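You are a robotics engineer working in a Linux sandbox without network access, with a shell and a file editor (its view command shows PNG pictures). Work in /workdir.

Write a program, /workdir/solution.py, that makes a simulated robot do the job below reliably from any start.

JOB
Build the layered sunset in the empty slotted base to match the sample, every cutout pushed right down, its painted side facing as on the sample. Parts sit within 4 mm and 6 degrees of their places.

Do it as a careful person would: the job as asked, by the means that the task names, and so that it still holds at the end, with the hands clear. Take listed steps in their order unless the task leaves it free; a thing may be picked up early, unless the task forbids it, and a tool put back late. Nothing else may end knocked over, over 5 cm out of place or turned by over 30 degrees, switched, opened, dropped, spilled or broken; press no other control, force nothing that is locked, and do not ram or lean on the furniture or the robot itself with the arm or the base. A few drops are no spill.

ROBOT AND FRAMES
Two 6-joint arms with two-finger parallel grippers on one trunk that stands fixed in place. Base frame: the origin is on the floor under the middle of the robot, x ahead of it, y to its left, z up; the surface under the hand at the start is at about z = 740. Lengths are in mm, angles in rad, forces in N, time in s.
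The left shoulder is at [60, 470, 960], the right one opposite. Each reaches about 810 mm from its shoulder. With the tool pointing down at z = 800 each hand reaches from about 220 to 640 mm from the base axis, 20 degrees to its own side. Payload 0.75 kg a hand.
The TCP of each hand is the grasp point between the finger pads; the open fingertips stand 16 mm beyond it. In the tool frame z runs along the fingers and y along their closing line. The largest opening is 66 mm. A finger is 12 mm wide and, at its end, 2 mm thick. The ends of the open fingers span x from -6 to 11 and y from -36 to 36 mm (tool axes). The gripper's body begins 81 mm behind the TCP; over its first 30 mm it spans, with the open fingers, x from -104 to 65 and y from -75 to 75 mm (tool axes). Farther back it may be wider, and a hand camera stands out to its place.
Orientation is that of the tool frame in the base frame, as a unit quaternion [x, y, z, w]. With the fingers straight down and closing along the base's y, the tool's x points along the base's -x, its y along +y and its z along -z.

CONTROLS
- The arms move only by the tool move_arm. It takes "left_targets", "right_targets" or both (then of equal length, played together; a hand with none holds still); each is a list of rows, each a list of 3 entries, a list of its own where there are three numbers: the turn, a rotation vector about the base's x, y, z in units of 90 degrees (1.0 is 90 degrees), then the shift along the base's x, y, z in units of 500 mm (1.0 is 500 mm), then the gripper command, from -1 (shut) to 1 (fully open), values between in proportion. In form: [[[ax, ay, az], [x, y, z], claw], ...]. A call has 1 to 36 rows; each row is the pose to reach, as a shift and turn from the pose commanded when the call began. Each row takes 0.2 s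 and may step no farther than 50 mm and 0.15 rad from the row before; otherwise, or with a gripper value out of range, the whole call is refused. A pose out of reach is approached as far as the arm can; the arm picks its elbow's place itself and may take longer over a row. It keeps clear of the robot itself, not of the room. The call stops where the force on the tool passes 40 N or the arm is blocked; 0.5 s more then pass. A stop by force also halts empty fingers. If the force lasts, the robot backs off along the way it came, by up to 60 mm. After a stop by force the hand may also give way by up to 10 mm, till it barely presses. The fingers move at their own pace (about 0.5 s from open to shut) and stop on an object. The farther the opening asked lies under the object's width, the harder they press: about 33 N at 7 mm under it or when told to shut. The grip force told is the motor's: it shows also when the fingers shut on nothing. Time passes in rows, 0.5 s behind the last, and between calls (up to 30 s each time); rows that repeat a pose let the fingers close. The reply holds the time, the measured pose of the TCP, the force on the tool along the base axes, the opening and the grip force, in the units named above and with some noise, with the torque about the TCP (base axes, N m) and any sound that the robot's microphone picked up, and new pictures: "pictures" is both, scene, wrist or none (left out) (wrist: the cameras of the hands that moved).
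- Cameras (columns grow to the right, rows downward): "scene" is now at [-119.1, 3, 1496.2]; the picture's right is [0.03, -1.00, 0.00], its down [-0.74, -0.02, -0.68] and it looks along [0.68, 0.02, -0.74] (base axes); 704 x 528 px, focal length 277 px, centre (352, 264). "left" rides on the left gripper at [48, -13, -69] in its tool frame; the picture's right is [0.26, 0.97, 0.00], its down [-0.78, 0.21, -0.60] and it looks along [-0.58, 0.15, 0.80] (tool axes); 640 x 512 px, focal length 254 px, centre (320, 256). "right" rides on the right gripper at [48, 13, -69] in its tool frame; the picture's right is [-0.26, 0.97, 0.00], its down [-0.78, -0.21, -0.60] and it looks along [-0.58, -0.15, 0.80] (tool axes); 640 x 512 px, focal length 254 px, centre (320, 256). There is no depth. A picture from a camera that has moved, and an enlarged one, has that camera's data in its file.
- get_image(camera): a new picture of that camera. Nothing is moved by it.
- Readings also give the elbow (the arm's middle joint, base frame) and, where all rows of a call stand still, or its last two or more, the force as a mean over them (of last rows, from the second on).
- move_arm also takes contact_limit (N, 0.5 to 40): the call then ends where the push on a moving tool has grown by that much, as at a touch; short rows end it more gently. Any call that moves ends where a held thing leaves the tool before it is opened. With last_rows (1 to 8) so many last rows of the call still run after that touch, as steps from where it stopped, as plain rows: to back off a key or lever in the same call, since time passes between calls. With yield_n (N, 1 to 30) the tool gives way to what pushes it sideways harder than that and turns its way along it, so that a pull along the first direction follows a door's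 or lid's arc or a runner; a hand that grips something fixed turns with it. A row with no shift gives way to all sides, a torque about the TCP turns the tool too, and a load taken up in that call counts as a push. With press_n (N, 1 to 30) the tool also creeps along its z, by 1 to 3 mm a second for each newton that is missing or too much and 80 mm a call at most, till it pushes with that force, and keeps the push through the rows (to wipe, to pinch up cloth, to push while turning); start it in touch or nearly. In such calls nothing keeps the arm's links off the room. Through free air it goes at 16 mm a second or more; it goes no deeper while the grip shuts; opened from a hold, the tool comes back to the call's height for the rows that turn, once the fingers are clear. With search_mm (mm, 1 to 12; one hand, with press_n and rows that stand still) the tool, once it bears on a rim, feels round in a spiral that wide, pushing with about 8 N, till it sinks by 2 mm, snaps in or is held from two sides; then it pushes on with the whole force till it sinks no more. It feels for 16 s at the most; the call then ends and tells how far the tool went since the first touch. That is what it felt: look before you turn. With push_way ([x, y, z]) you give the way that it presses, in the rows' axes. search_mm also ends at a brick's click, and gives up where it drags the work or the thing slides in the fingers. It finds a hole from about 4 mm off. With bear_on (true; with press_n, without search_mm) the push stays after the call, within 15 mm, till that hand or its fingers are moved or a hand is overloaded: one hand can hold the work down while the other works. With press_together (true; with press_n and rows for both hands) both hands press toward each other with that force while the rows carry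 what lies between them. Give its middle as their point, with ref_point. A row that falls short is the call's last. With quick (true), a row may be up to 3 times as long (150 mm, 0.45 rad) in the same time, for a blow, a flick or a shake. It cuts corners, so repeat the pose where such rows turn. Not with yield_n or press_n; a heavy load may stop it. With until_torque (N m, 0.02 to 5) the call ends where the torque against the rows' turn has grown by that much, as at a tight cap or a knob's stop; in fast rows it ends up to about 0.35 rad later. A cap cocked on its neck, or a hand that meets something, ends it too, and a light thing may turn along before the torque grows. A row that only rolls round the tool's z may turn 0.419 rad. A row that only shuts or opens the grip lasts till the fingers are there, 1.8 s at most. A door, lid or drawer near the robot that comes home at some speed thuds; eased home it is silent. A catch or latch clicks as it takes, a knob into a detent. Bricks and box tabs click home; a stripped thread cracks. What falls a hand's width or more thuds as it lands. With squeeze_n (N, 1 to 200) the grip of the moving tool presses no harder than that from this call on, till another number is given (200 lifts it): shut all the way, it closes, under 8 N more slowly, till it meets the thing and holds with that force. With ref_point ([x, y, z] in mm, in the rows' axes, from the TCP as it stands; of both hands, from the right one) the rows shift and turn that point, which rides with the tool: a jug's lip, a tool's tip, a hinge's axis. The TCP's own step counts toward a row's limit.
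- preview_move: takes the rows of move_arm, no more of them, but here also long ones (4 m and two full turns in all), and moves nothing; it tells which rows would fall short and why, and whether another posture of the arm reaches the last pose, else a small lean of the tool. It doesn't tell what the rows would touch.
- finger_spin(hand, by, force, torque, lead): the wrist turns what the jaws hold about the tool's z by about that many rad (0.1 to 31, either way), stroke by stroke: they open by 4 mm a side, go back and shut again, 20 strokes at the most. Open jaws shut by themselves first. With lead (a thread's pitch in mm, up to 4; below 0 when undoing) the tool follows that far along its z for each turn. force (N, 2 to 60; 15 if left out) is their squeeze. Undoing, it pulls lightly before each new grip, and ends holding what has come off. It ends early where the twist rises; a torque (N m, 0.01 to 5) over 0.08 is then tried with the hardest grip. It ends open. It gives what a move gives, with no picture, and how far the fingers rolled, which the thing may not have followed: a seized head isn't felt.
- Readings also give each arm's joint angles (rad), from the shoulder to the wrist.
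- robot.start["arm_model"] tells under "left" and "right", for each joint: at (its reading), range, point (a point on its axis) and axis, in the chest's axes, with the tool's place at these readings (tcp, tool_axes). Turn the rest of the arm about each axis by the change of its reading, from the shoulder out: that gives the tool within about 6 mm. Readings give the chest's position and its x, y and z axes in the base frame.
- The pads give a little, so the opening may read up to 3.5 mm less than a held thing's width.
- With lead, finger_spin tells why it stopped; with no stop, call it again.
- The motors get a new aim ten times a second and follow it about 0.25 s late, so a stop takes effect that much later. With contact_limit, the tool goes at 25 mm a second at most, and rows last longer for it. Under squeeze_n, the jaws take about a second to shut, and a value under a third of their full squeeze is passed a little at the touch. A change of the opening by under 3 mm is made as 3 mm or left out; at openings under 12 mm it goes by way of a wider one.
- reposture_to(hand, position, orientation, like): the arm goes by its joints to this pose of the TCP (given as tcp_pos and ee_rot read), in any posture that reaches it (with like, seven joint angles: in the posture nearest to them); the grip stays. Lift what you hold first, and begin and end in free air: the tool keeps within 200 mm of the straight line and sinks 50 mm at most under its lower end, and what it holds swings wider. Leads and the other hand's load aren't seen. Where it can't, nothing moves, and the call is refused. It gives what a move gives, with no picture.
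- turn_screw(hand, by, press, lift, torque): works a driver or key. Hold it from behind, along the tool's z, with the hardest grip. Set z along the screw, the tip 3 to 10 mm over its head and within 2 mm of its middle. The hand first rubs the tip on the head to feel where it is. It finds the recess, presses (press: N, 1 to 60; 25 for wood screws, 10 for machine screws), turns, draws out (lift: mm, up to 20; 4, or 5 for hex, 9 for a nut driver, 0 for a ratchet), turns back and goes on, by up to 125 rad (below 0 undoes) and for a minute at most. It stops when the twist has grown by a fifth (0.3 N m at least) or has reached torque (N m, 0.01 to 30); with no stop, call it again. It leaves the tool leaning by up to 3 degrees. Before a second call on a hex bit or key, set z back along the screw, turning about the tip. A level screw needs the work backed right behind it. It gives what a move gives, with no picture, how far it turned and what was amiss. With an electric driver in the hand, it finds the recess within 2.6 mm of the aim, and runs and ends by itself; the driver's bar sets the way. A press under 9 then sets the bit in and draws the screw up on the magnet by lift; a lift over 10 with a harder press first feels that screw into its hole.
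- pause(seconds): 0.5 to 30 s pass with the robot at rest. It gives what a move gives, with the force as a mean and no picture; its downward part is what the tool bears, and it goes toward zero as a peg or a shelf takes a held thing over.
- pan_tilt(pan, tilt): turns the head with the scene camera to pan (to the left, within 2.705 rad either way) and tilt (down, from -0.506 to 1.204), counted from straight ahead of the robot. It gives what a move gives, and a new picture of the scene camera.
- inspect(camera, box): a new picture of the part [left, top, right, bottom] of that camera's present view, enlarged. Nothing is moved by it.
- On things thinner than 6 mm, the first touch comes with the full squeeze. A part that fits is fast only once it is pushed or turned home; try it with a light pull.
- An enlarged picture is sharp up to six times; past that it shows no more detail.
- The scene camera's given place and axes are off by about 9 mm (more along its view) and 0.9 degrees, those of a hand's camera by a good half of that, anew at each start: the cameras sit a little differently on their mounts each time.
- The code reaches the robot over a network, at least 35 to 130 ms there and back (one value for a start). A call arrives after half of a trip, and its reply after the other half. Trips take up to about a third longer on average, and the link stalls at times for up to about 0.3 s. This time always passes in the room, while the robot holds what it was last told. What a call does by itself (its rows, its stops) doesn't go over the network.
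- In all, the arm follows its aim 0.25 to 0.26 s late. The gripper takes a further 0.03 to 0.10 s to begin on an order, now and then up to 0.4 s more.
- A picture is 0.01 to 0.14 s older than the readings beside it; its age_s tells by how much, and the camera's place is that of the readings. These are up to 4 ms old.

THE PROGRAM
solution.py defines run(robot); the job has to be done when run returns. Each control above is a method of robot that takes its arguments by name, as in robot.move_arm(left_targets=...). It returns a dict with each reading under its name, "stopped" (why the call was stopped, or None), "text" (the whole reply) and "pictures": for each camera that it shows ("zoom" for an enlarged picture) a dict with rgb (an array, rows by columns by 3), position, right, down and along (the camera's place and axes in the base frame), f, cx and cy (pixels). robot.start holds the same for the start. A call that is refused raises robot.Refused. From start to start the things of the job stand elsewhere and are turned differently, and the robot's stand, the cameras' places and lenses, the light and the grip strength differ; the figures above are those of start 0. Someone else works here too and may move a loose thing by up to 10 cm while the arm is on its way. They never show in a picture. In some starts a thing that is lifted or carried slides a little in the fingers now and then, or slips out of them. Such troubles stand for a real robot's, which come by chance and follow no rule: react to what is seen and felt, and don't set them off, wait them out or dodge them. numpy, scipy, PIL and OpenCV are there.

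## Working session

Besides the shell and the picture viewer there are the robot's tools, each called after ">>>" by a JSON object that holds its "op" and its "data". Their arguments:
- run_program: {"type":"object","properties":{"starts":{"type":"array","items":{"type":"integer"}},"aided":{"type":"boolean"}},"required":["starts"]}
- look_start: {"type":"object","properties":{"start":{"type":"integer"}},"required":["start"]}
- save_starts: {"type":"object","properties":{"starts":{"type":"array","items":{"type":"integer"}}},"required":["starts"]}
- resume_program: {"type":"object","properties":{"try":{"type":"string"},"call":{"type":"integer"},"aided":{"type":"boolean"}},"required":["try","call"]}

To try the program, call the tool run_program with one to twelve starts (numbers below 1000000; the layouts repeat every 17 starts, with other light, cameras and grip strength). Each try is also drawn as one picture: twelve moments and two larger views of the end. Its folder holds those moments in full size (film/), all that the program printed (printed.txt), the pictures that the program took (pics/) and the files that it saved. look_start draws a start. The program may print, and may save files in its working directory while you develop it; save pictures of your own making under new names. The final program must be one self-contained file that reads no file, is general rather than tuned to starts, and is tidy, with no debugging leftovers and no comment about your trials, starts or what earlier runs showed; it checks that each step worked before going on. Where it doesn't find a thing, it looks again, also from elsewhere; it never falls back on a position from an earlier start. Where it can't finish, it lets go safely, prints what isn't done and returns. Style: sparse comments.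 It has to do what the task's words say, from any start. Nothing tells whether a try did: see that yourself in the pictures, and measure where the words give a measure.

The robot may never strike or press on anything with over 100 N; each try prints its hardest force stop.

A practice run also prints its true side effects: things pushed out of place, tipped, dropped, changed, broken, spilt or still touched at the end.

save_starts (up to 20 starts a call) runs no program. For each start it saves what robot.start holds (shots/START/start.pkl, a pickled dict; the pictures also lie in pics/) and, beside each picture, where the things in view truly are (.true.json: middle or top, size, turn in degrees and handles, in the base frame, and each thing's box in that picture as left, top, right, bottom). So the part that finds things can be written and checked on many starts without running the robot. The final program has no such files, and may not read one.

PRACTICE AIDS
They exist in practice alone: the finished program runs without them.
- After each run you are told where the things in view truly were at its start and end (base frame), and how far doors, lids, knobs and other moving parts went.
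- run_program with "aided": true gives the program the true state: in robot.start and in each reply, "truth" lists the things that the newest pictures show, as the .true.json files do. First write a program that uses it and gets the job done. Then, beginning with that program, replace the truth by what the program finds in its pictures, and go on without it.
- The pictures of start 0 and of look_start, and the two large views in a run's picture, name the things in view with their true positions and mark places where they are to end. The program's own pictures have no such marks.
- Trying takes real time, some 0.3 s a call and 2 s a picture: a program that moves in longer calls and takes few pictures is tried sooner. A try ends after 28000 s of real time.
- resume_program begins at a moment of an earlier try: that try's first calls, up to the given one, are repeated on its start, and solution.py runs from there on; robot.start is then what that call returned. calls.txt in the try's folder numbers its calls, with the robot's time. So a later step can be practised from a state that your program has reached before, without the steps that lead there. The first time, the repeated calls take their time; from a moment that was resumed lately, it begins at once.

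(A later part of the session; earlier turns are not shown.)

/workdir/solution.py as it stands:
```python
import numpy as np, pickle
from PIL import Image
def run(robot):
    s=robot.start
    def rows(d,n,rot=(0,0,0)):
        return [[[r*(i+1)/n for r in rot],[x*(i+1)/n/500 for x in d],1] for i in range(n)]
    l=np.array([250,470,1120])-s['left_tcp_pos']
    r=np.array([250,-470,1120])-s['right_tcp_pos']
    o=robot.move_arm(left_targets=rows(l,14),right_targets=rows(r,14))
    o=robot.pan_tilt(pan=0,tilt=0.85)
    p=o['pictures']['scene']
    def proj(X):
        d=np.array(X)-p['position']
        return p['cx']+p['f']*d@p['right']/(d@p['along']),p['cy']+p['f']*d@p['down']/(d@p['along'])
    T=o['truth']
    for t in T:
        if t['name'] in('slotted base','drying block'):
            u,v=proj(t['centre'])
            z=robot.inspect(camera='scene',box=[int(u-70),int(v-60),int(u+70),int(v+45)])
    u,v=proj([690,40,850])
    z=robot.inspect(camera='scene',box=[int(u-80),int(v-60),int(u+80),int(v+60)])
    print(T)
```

View /workdir/pics/samples.png

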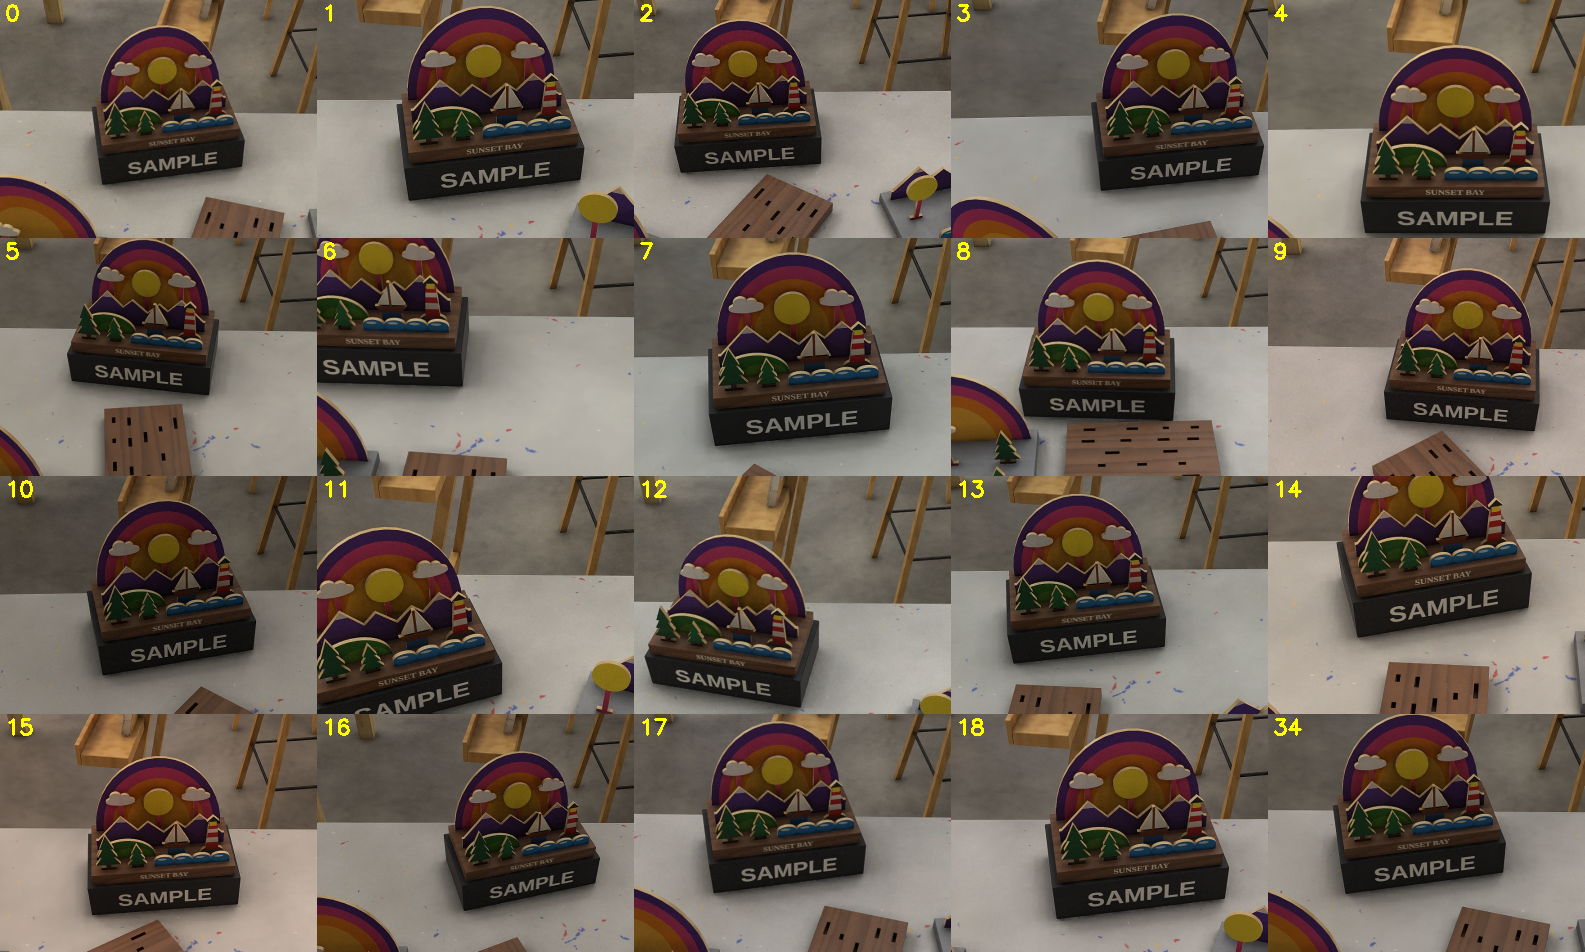

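View /workdir/runs/004_start7/pics/006_zoom.png

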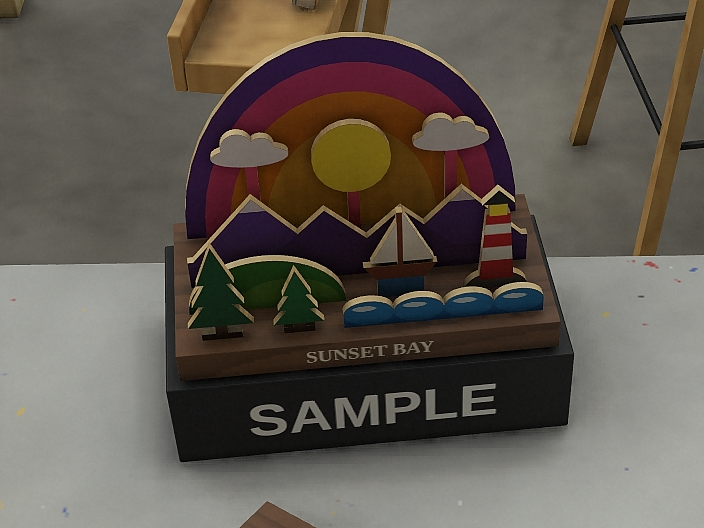

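```bash
mkdir -p /workdir/dev; cd /workdir/dev; cat > util.py <<'EOF'
import json, glob, cv2, numpy as np, ast, os
from scipy.spatial.transform import Rotation as Rot
def load(f):
    j=json.load(open(f.replace('.png','.json')))
    j={k:(np.array(v) if isinstance(v,list) else v) for k,v in j.items()}
    j['rgb']=cv2.imread(f)[:,:,::-1].copy()
    return j
def pose(R=None,t=(0,0,0)):
    T=np.eye(4)
    if R is not None: T[:3,:3]=R
    T[:3,3]=t
    return T
def rz(a): return Rot.from_rotvec([0,0,a]).as_matrix()
def campose(p):
    R=Rot.from_matrix(np.stack([p['right'],p['down'],p['along']],1)).as_matrix()
    return pose(R,p['position'])
def ap(T,P): return np.asarray(P,float)@T[:3,:3].T+T[:3,3]
def proj(p,Tc,P):
    X=ap(Tc,P); return X[...,:2]/X[...,2:]*p['f']+np.array([p['cx'],p['cy']])-0.5
def samp(img,uv):
    return cv2.remap(img,uv[...,0].astype(np.float32),uv[...,1].astype(np.float32),cv2.INTER_LINEAR,borderMode=cv2.BORDER_REPLICATE)
def segs2pts(segs,step):
    P=[];D=[]
    for a,b in segs:
        a=np.array(a,float);b=np.array(b,float);L=np.linalg.norm(b-a);n=max(1,int(L/step))
        for s in (np.arange(n)+.5)/n: P.append(a+(b-a)*s);D.append((b-a)/L)
    return np.array(P),np.array(D)
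def fit(p,Tc,P,D,ranges=(25,15,8,4,3,3)):
    img=cv2.GaussianBlur(np.sqrt(p['rgb'].astype(np.float32)),(0,0),1.0)
    H,W=img.shape[:2]
    for L in ranges:
        uv=proj(p,Tc,P);t=proj(p,Tc,P+D*.1)-uv;t/=np.linalg.norm(t,axis=1)[:,None];n=np.c_[-t[:,1],t[:,0]]
        s=np.arange(-L-1,L+1.01,.5)
        pr=sum(samp(img,uv[:,None]+n[:,None]*s[None,:,None]+t[:,None]*k) for k in(-2,0,2))/3
        g=np.linalg.norm(pr[:,2:]-pr[:,:-2],axis=2);s=s[1:-1]
        k=np.argmax(g[:,1:-1],1)+1;i=np.arange(len(P))
        a,b,c=g[i,k-1],g[i,k],g[i,k+1];off=s[k]+.5*np.clip(.5*(a-c)/np.minimum(a-2*b+c,-1e-6),-1,1)
        ok=(uv[:,0]>3)&(uv[:,0]<W-3)&(uv[:,1]>3)&(uv[:,1]<H-3)&(b>.1)
        tg=uv+n*off[:,None]
        for it in range(8):
            r=((proj(p,Tc,P)-tg)*n).sum(1);J=[]
            for j in range(6):
                e=np.zeros(6);e[j]=1e-4
                J.append((((proj(p,Tc@pose(Rot.from_rotvec(e[:3]/100).as_matrix(),e[3:]),P)-tg)*n).sum(1)-r)/1e-4)
            J=np.array(J).T;w=ok/(1+(r/max(L/5,.5))**2)**2
            e=-np.linalg.solve(J.T@(J*w[:,None])+np.eye(6)*1e-1,J.T@(w*r))
            Tc=Tc@pose(Rot.from_rotvec(e[:3]/100).as_matrix(),e[3:])
    return Tc,r,ok
def rectify(p,Tc,o,ex,ey,w,h,k):
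    u,v=np.meshgrid((np.arange(int(w*k))+.5)/k,(np.arange(int(h*k))+.5)/k)
    P=np.array(o,float)+u[...,None]*np.array(ex,float)+v[...,None]*np.array(ey,float)
    uv=proj(p,Tc,P)
    H,W=p['rgb'].shape[:2]
    return samp(p['rgb'],uv),(uv[...,0]>0)&(uv[...,0]<W-1)&(uv[...,1]>0)&(uv[...,1]<H-1)
def save(name,rgb): cv2.imwrite('/workdir/pics/'+name,np.ascontiguousarray(np.clip(rgb,0,255).astype(np.uint8)[:,:,::-1]))
EOF
cat > m1.py <<'EOF'
from util import *
acc=[];
for d in sorted(glob.glob('../runs/00[45]_start*')):
    T=ast.literal_eval(open(d+'/printed.txt').read().strip().splitlines()[-1])
    t=T[0]; assert t['name']=='slotted base'
    p=load(d+'/pics/003_zoom.png')
    Tw=pose(rz(np.radians(t['yaw'])),np.array(t['centre'])+[0,0,12])
    Tc=np.linalg.inv(campose(p))@Tw
    # coarse shift by slots centroid
    g=cv2.GaussianBlur(p['rgb'].astype(np.float32),(0,0),2)
    m=((g[...,0]>g[...,1]*1.15)&(g[...,1]>g[...,2]*1.05)&(g[...,1]<g[...,2]*1.6)).astype(np.uint8)
    m=cv2.morphologyEx(m,cv2.MORPH_CLOSE,np.ones((15,15)))
    n,lab,st,ce=cv2.connectedComponentsWithStats(m);k=1+np.argmax(st[1:,4])
    du=ce[k]-proj(p,Tc,[0,0,-12]); Tc[:2,3]+=du/p['f']*Tc[2,3]
    c=[(-130,-73),(130,-73),(130,73),(-130,73)]
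    cam=np.linalg.inv(Tc)[:3,3]
    segs=[]
    for i in range(4):
        a,b=np.array(c[i]),np.array(c[(i+1)%4]);nn=np.array([b[1]-a[1],a[0]-b[0]])
        segs.append(((*a,0),(*b,0)))
        if nn@(cam[:2]-a)/np.linalg.norm(nn)>150: segs.append(((*a,-24),(*b,-24)))
    P,D=segs2pts(segs,3)
    Tc,r,ok=fit(p,Tc,P,D,(12,8,5,4,3,3))
    err=campose(p)@Tc
    print(d[8:],np.round(np.median(abs(r)),2),np.round((abs(r)<.7).mean(),2),np.round(err[:3,3]-Tw[:3,3],1),np.round(np.degrees(Rot.from_matrix(err[:3,:3]@Tw[:3,:3].T).as_rotvec()),2),round(p['f']))
    if (abs(r)<.7).mean()>.7:
        im,v=rectify(p,Tc,(-140,80,0),(1,0,0),(0,-1,0),280,160,5);acc.append(im.astype(float)/im[100:700,100:1300].mean()*110)
m=np.median(acc,0);np.save('basetop.npy',m);save('basetop.png',m)
EOF
python3 m1.py
```

```text
004_start0 0.14 0.75 [-22.1 -11.9   1.1] [-0.09  0.1  -1.11] 1394
004_start1 0.09 0.76 [10.5 10.1  3.5] [ 0.26 -0.11  0.05] 1690
004_start10 0.13 0.71 [-23.7  -6.1   0.8] [-0.26  0.95  0.64] 1497
004_start11 0.28 0.67 [-4.8 -5.1  3.4] [2.4  5.11 0.96] 1617
004_start2 0.14 0.73 [ 1.8 26.8 -7.7] [ 1.33 -0.16  1.25] 1382
004_start3 0.34 0.59 [ -2.3 -19.2  16. ] [ 1.05 -3.65  1.31] 1538
004_start4 0.17 0.77 [ 1.2 20.4 -7.4] [0.18 0.4  1.55] 1678
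004_start5 0.26 0.64 [-16.1   0.9   5.7] [ 0.32  0.51 -0.39] 1421
004_start6 0.38 0.59 [-13.8  -4.2   1.5] [-0.31 -1.28 -0.9 ] 1752
004_start7 0.13 0.77 [  1.6 -11.7   2.5] [-2.08 -1.03  0.36] 1652
004_start8 1.36 0.26 [42.  13.7 23.6] [5.1  0.01 7.28] 1425
004_start9 0.15 0.78 [  0.8  -5.3 -16.8] [-0.55 -0.14 -0.43] 1449
005_start1000 0.2 0.68 [-25.  -14.5 -10.6] [-1.28  0.5   0.08] 1616
005_start12 0.24 0.62 [-28.2   3.4   4.3] [-1.64  0.28  0.24] 1406
005_start13 0.14 0.64 [-21.5   8.5   6.3] [ 3.32 -0.    0.42] 1488
005_start14 0.19 0.75 [-27.8  16.5  21.1] [-0.31 -0.53  1.29] 1786
005_start15 0.07 0.73 [  6.8 -12.1 -22.8] [-0.14  0.11 -0.8 ] 1428
005_start16 0.22 0.62 [-7.8 -3.9 -1. ] [-0.19 -0.1  -0.41] 1332
005_start17 0.13 0.73 [-15.3  14.9  16.7] [ 0.76 -0.24 -0.06] 1477
005_start18 0.08 0.76 [-1.8 -9.5  2.4] [-0.19 -0.04 -0.51] 1642
005_start34 0.12 0.72 [ 4.  12.3  3.3] [ 0.29 -1.02 -0.22] 1588
005_start54321 0.39 0.56 [-21.5  -7.2   9.8] [ 0.25  0.61 -0.31] 1799
```

View /workdir/pics/basetop.png

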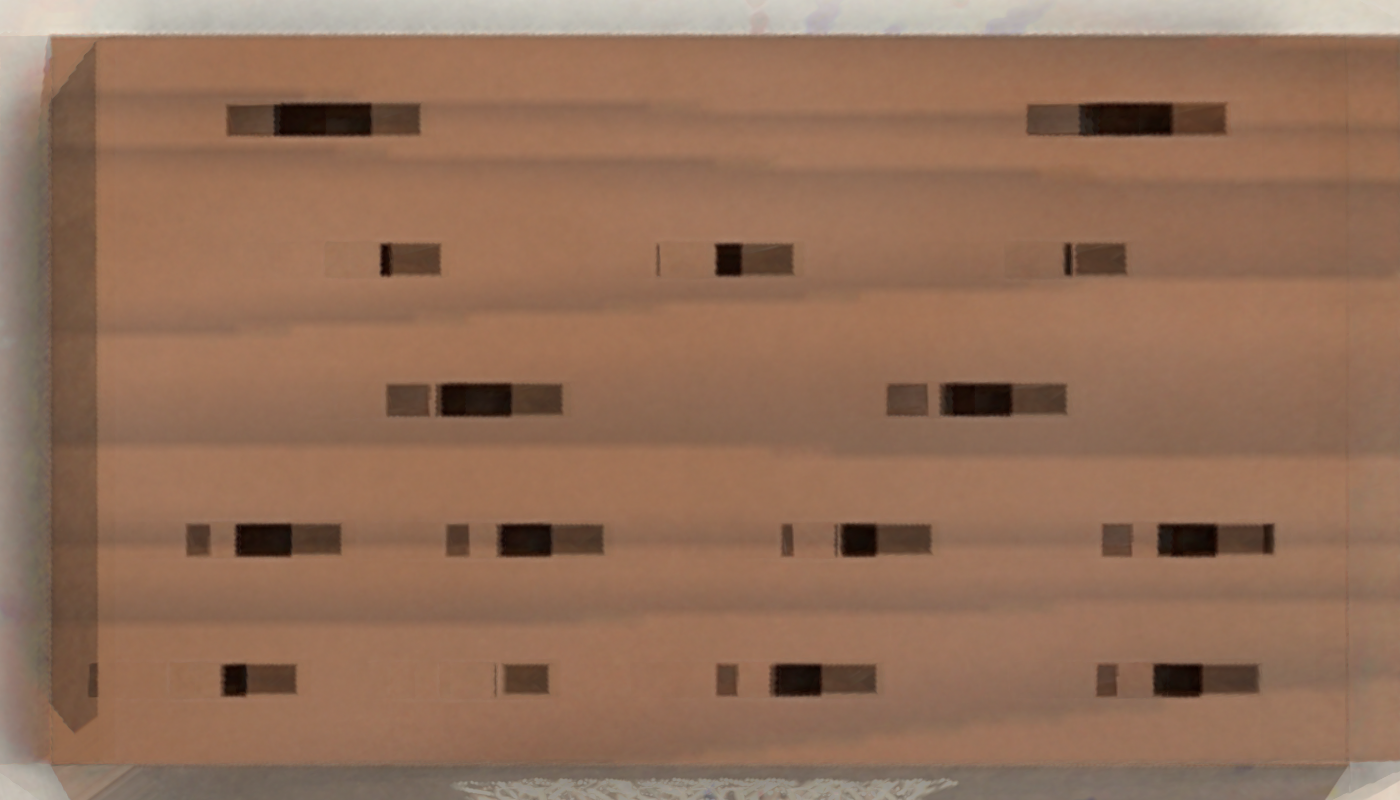

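```bash
cd /workdir/dev; cat > m2.py <<'EOF'
from util import *
import pickle
from scipy.optimize import least_squares
def blobs(p):
    g=cv2.GaussianBlur(p['rgb'][...,0].astype(np.float32),(0,0),1)
    bg=cv2.morphologyEx(g,cv2.MORPH_CLOSE,np.ones((25,25)))
    m=(g<.5*bg).astype(np.uint8)
    n,lab,st,ce=cv2.connectedComponentsWithStats(m)
    return ce[1:][(st[1:,4]>60)&(st[1:,4]<1500)]
p=load('../runs/003_start3/pics/003_zoom.png')
Hm=cv2.getPerspectiveTransform(np.float32([[193,55],[319.5,497.5],[633,426],[456.5,5]]),np.float32([[-130,-73],[130,-73],[130,73],[-130,73]]))
b=cv2.perspectiveTransform(blobs(p)[None].astype(np.float32),Hm)[0]
b=b[(abs(b[:,0])<125)&(abs(b[:,1])<68)]
b=b[np.lexsort((b[:,0],np.round(b[:,1]/28)))];print(b.round(1))
S=np.c_[b[:,0],np.round(b[:,1]/28)*28]
Ls=np.array([14,12,20,20,20,20,20,22,24,24,12,16,12,28,28.])
Wd=np.full(15,6.6)
data=[]
for d in sorted(glob.glob('../runs/00[45]_start*')):
    t=ast.literal_eval(open(d+'/printed.txt').read().strip().splitlines()[-1])[0]
    p=load(d+'/pics/003_zoom.png')
    Tw=pose(rz(np.radians(t['yaw'])),np.array(t['centre'])+[0,0,12]);Tc=np.linalg.inv(campose(p))@Tw
    B=blobs(p);P=np.c_[S,np.zeros(15)];uv=proj(p,Tc,P)
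    best=max(((np.linalg.norm((uv+o)[:,None]-B,axis=2).min(1)<8).sum(),tuple(o)) for o in (B[:,None]-uv).reshape(-1,2))
    k=np.linalg.norm((uv+best[1])[:,None]-B,axis=2).argmin(1)
    f=lambda e:np.r_[(proj(p,Tc@pose(Rot.from_rotvec(e[:3]/100).as_matrix(),e[3:]),P)-B[k]).ravel(),e*.01]
    e=least_squares(f,np.zeros(6),loss='soft_l1').x
    data.append([d,p,Tc@pose(Rot.from_rotvec(e[:3]/100).as_matrix(),e[3:]),Tw])
for it in range(4):
    segs=[]
    def rect(x,y,a,b):
        c=[(x-a/2,y-b/2,0),(x+a/2,y-b/2,0),(x+a/2,y+b/2,0),(x-a/2,y+b/2,0)]
        return [(c[i],c[(i+1)%4]) for i in range(4)]
    segs=rect(0,0,260,146)
    for (x,y),a,w in zip(S,Ls,Wd): segs+=rect(x,y,a,w)
    P,D=segs2pts(segs,2);acc=[]
    for q in data:
        q[2],r,ok=fit(q[1],q[2],P,D,(4,3,3))
        im,v=rectify(q[1],q[2],(-140,80,0),(1,0,0),(0,-1,0),280,160,10);acc.append((im/im[200:1400,200:2600].mean()*110).astype(np.float32))
        if it==3:
            err=campose(q[1])@q[2];print(q[0][8:],np.round(np.median(abs(r)),2),np.round((abs(r)<.7).mean(),2),np.round(err[:3,3]-q[3][:3,3],1),np.round(np.degrees(Rot.from_matrix(err[:3,:3]@q[3][:3,:3].T).as_rotvec()),2))
    m=np.mean(acc,0);R=m[...,0]
    for i,(x,y) in enumerate(S):
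        cx,cy=int((x+140)*10),int((80-y)*10)
        row=R[cy-20:cy+20].mean(0)[cx-200:cx+200];dk=np.clip((row.max()*.5+row.min()*.5-row)*1e3,0,1);xs=np.nonzero(dk)[0]
        col=R[cy-60:cy+60,cx-40:cx+40].mean(1);ys=np.nonzero(col<(col[:10].mean()+col[50:70].mean())/2)[0]
        S[i,0]=(cx-200+(xs[0]+xs[-1]+1)/2)/10-140;Ls[i]=(xs[-1]-xs[0]+1)/10;Wd[i]=len(ys)/10;yy=80-(cy-60+(ys[0]+ys[-1]+1)/2)/10
        if it==3: print(S[i].round(2),round(yy,2),Ls[i],Wd[i])
save('basetop.png',cv2.resize(m,None,fx=.4,fy=.4,interpolation=cv2.INTER_AREA))
EOF
python3 m2.py
```

```text
[[-98.6 -56.4]
 [-46.5 -56.3]
 [ 13.7 -56.3]
 [ 89.9 -56.2]
 [-92.5 -28.4]
 [-40.4 -28.3]
 [ 25.8 -28.3]
 [ 92.  -28.2]
 [-50.4  -0.3]
 [ 49.9  -0.2]
 [-68.6  27.7]
 [ -0.4  27.8]
 [ 67.9  27.9]
 [-80.5  55.8]
 [ 80.1  56.1]]
004_start0 0.14 0.92 [-10.5 -15.2   0.8] [-0.02  0.57 -1.05]
004_start1 0.1 0.97 [10.4 10.1  3.6] [ 0.19 -0.12  0.01]
004_start10 0.1 0.98 [-18.2 -12.1   4.5] [-0.79  1.17  0.58]
004_start11 0.1 0.99 [-10.2  -8.4  20.5] [ 0.22 -0.48 -0.44]
004_start2 0.07 0.99 [ 5.9 19.8 -0.3] [ 0.2  -0.08  1.  ]
004_start3 0.09 0.93 [ 11.8 -18.8   6.7] [-1.19 -0.79  0.08]
004_start4 0.18 0.9 [ 1.4 20.5 -7.6] [0.19 0.43 1.55]
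004_start5 0.13 0.99 [-0.1  2.4  5.3] [ 0.36  0.18 -0.37]
004_start6 0.12 0.84 [-4.6 -3.6 -4.2] [ 0.37  0.43 -0.4 ]
004_start7 0.09 0.99 [-0.6 -5.4 12.4] [-0.98 -0.05  0.52]
004_start8 0.19 0.98 [-3.6 -1.9 15.1] [ 0.02 -0.38 -0.08]
004_start9 0.07 0.99 [ 4.3  1.6 -8.7] [ 0.88  0.06 -0.14]
005_start1000 0.11 0.99 [-10.5 -15.7 -11.5] [-0.64  0.28  0.07]
005_start12 0.16 0.96 [-14.9   5.6   4.8] [0.3  0.6  0.24]
005_start13 0.09 0.98 [-4.  10.8  0.3] [-0.29  0.07  0.39]
005_start14 0.12 1.0 [-10.6  15.4  20.7] [-0.06 -0.27  1.33]
005_start15 0.08 0.98 [  6.7 -12.  -22.8] [-0.14  0.05 -0.83]
005_start16 0.1 0.95 [-0.5  0.   0.2] [-0.03 -0.07 -0.4 ]
005_start17 0.15 0.88 [-3.3 11.8 16.2] [ 0.87 -0.01 -0.01]
005_start18 0.09 0.99 [-1.8 -9.4  2.4] [-0.26 -0.06 -0.55]
005_start34 0.1 0.87 [17.3  9.3  1.1] [ 0.42 -0.74 -0.17]
005_start54321 0.11 0.83 [-4.2 -6.8  2.5] [ 0.31  0.51 -0.34]
[-98.15 -56.  ] -56.05 14.9 6.5
[-46.1 -56. ] -56.05 11.0 6.5
[ 14. -56.] -56.0 21.0 6.4
[ 90.1 -56. ] -56.05 21.0 6.5
[-92.15 -28.  ] -28.05 20.9 6.5
[-40.1 -28. ] -28.05 21.0 6.5
[ 26.05 -28.  ] -28.05 18.9 6.5
[ 92.1 -28. ] -28.05 23.0 6.5
[-50.1  -0. ] 0.0 25.0 6.6
[50. -0.] 0.0 25.0 6.6
[-68.1  28. ] 28.05 13.0 6.5
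[ 0. 28.] 27.95 17.0 6.5
[68.05 28.  ] 28.0 12.9 6.6
[-80.1  56. ] 56.05 29.0 6.5
[80.05 56.  ] 56.05 29.1 6.5
```

View /workdir/pics/basetop.png

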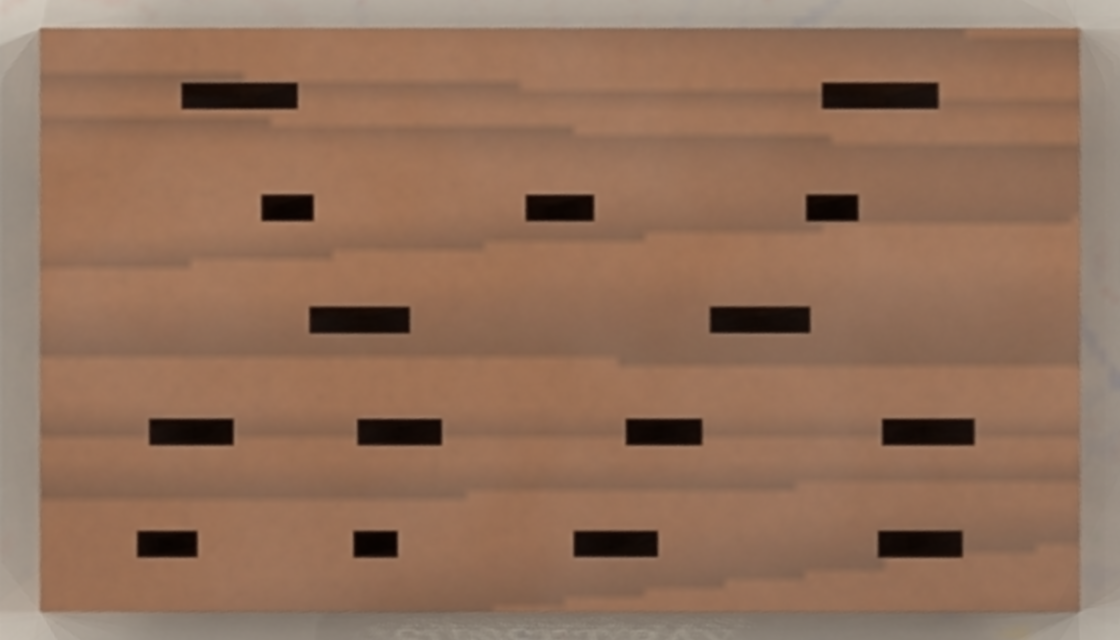

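```bash
cd /workdir/dev; cat > xlib.py <<'EOF'
import numpy as np, pickle, cv2
from scipy.spatial.transform import Rotation as Rot
def pose(R=None,t=(0,0,0)):
    T=np.eye(4)
    if R is not None: T[:3,:3]=R
    T[:3,3]=t
    return T
def rv(v): return Rot.from_rotvec(v).as_matrix()
def logr(R): return Rot.from_matrix(R).as_rotvec()
DOWN=np.diag([-1.,1,-1])
def down(yaw): return rv([0,0,np.radians(yaw)])@DOWN
class X:
    def __init__(s,robot):
        s.r=robot;s.o=robot.start;s.C={h:s.T(h) for h in('left','right')};s.g={'left':1,'right':1};s.log=[]
    def T(s,h): return pose(Rot.from_quat(s.o[h+'_ee_rot']).as_matrix(),s.o[h+'_tcp_pos'])
    def rec(s,tag,o):
        s.log.append((tag,{k:v for k,v in o.items() if k not in('text',)},{h:c.copy() for h,c in s.C.items()}));return o
    def go(s,h,G,g=None,step=35,hold=0,tag='',**kw):
        C=s.C[h];d=G[:3,3]-C[:3,3];w=logr(G[:3,:3]@C[:3,:3].T)
        if g is not None: s.g[h]=g
        n=int(max(1,np.ceil(np.linalg.norm(d)/step),np.ceil(np.linalg.norm(w)/.13)))
        rows=[[list(w*k/n/(np.pi/2)),list(d*k/n/500),s.g[h]] for k in list(range(1,n+1))+[n]*hold]
        s.o=s.r.move_arm(**{h+'_targets':rows},**kw);s.C[h]=G.copy();return s.rec(tag,s.o)
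    def by(s,h,d=(0,0,0),w=(0,0,0),**kw):
        C=s.C[h];return s.go(h,pose(rv(w)@C[:3,:3],C[:3,3]+d),**kw)
    def zoom(s,cam,p,P,half,tag=''):
        d=np.array(P)-p['position'];u,v=p['cx']+p['f']*d@p['right']/(d@p['along']),p['cy']+p['f']*d@p['down']/(d@p['along'])
        H,W=p['rgb'].shape[:2];hv=half*H/W;u=np.clip(u,half,W-half);v=np.clip(v,hv,H-hv)
        return s.rec(tag,s.r.inspect(camera=cam,box=[int(u-half),int(v-hv),int(u+half),int(v+hv)]))
    def dump(s): pickle.dump(s.log,open('log.pkl','wb'))
EOF
cat > e1.py <<'EOF'
def run(robot):
    x=X(robot)
    x.go('right',pose(down(0),[250,-470,1100]))
    x.go('left',pose(down(0),[250,0,1150]))
    p=robot.pan_tilt(pan=0,tilt=0.55)['pictures']['scene']
    x.zoom('scene',p,[250,0,1200],90,'g0')
    x.by('left',g=-.6,hold=2)
    x.zoom('scene',p,[250,0,1180],60,'g1')
    x.go('left',pose(down(90),[250,0,1150]))
    x.zoom('scene',p,[250,0,1200],90,'g2')
    x.go('left',pose(down(0),[400,88,1000]))
    x.go('left',pose(down(0),[400,88,850]),pictures='wrist',tag='s')
    for ax in range(3):
        for st in [.5]*6+[-.5]*10+[2,2,-2,-2,1,1]:
            d=np.zeros(3);d[ax]=st
            x.by('left',d,pictures='wrist',tag='t%d'%ax)
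    for ax in range(3):
        for st in [.5]*4+[-.5]*8+[1,1]:
            d=np.zeros(3);d[ax]=np.radians(st)
            x.by('left',w=d,pictures='wrist',tag='r%d'%ax)
    x.dump()
EOF
cat xlib.py e1.py > ../solution.py
```

```text
(no output)
```

>>> {"op": "run_program", "data": {"starts": [1]}}

```text
start 1: the program ran to its end; ended at 111 s after 118 calls; force stops 0; side effects: none; picture: runs/006_start1/film.png
truly, at the start (base frame, mm): slotted base middle [420.0, 88.0, 752.0], turned -95.0 degrees; sky panel middle [520.0, 398.0, 828.0], turned -94.0 degrees; lighthouse cutout middle [471.0, 496.0, 793.0], turned -94.0 degrees; cloud cutout middle [465.0, 411.0, 804.0], turned -94.0 degrees; tall pine cutout middle [459.0, 317.0, 791.0], turned -94.0 degrees; hill cutout middle [414.0, 460.0, 773.0], turned -94.0 degrees; short pine cutout middle [405.0, 325.0, 779.0], turned -94.0 degrees; mountain cutout middle [526.0, -243.0, 788.0], turned -108.0 degrees; sun cutout middle [501.0, -141.0, 804.0], turned -108.0 degrees; sailboat cutout middle [473.0, -227.0, 788.0], turned -108.0 degrees; cloud cutout middle [446.0, -312.0, 804.0], turned -108.0 degrees; wave cutout middle [421.0, -210.0, 763.0], turned -108.0 degrees; drying block middle [465.0, 401.0, 750.0], turned -94.0 degrees; drying block middle [473.0, -227.0, 750.0], turned -108.0 degrees
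truly, at the end (base frame, mm): slotted base middle [420.0, 88.0, 752.0], turned -95.0 degrees; sky panel middle [520.0, 398.0, 828.0], turned -94.0 degrees; lighthouse cutout middle [471.0, 496.0, 793.0], turned -94.0 degrees; cloud cutout middle [465.0, 411.0, 804.0], turned -94.0 degrees; tall pine cutout middle [459.0, 317.0, 791.0], turned -94.0 degrees; hill cutout middle [414.0, 460.0, 773.0], turned -94.0 degrees; short pine cutout middle [405.0, 325.0, 779.0], turned -94.0 degrees; mountain cutout middle [526.0, -243.0, 788.0], turned -108.0 degrees; sun cutout middle [501.0, -141.0, 804.0], turned -108.0 degrees; sailboat cutout middle [473.0, -227.0, 788.0], turned -108.0 degrees; cloud cutout middle [446.0, -312.0, 804.0], turned -108.0 degrees; wave cutout middle [421.0, -210.0, 763.0], turned -108.0 degrees; drying block middle [465.0, 401.0, 750.0], turned -94.0 degrees; glued sunset sample middle [710.0, 12.0, 862.0], turned -80.0 degrees; drying block middle [473.0, -227.0, 750.0], turned -108.0 degrees
```

```bash
cd /workdir; ls runs/006_start1 runs/006_start1/pics | head -30
```

```text
runs/006_start1:
calls.txt
film
film.png
log.pkl
pics
printed.txt
solution.py

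runs/006_start1/pics:
000_left.json
000_left.png
000_right.json
000_right.png
000_scene.json
000_scene.png
004_scene.json
004_scene.png
005_zoom.json
005_zoom.png
007_zoom.json
007_zoom.png
009_zoom.json
009_zoom.png
012_left.json
012_left.png
013_left.json
013_left.png
015_left.json
015_left.png
```

```bash
cd /workdir/runs/006_start1/pics; python3 -c "
import cv2,numpy as np
g=lambda f:(255*(cv2.imread(f)/255.)**.6).astype(np.uint8)
a=[g(f) for f in('005_zoom.png','007_zoom.png','009_zoom.png')]+[cv2.copyMakeBorder(cv2.imread('012_left.png'),0,16,0,64,0)]
cv2.imwrite('/workdir/pics/t.png',np.vstack([np.hstack(a[:2]),np.hstack(a[2:])]))"
```

```text
(no output)
```

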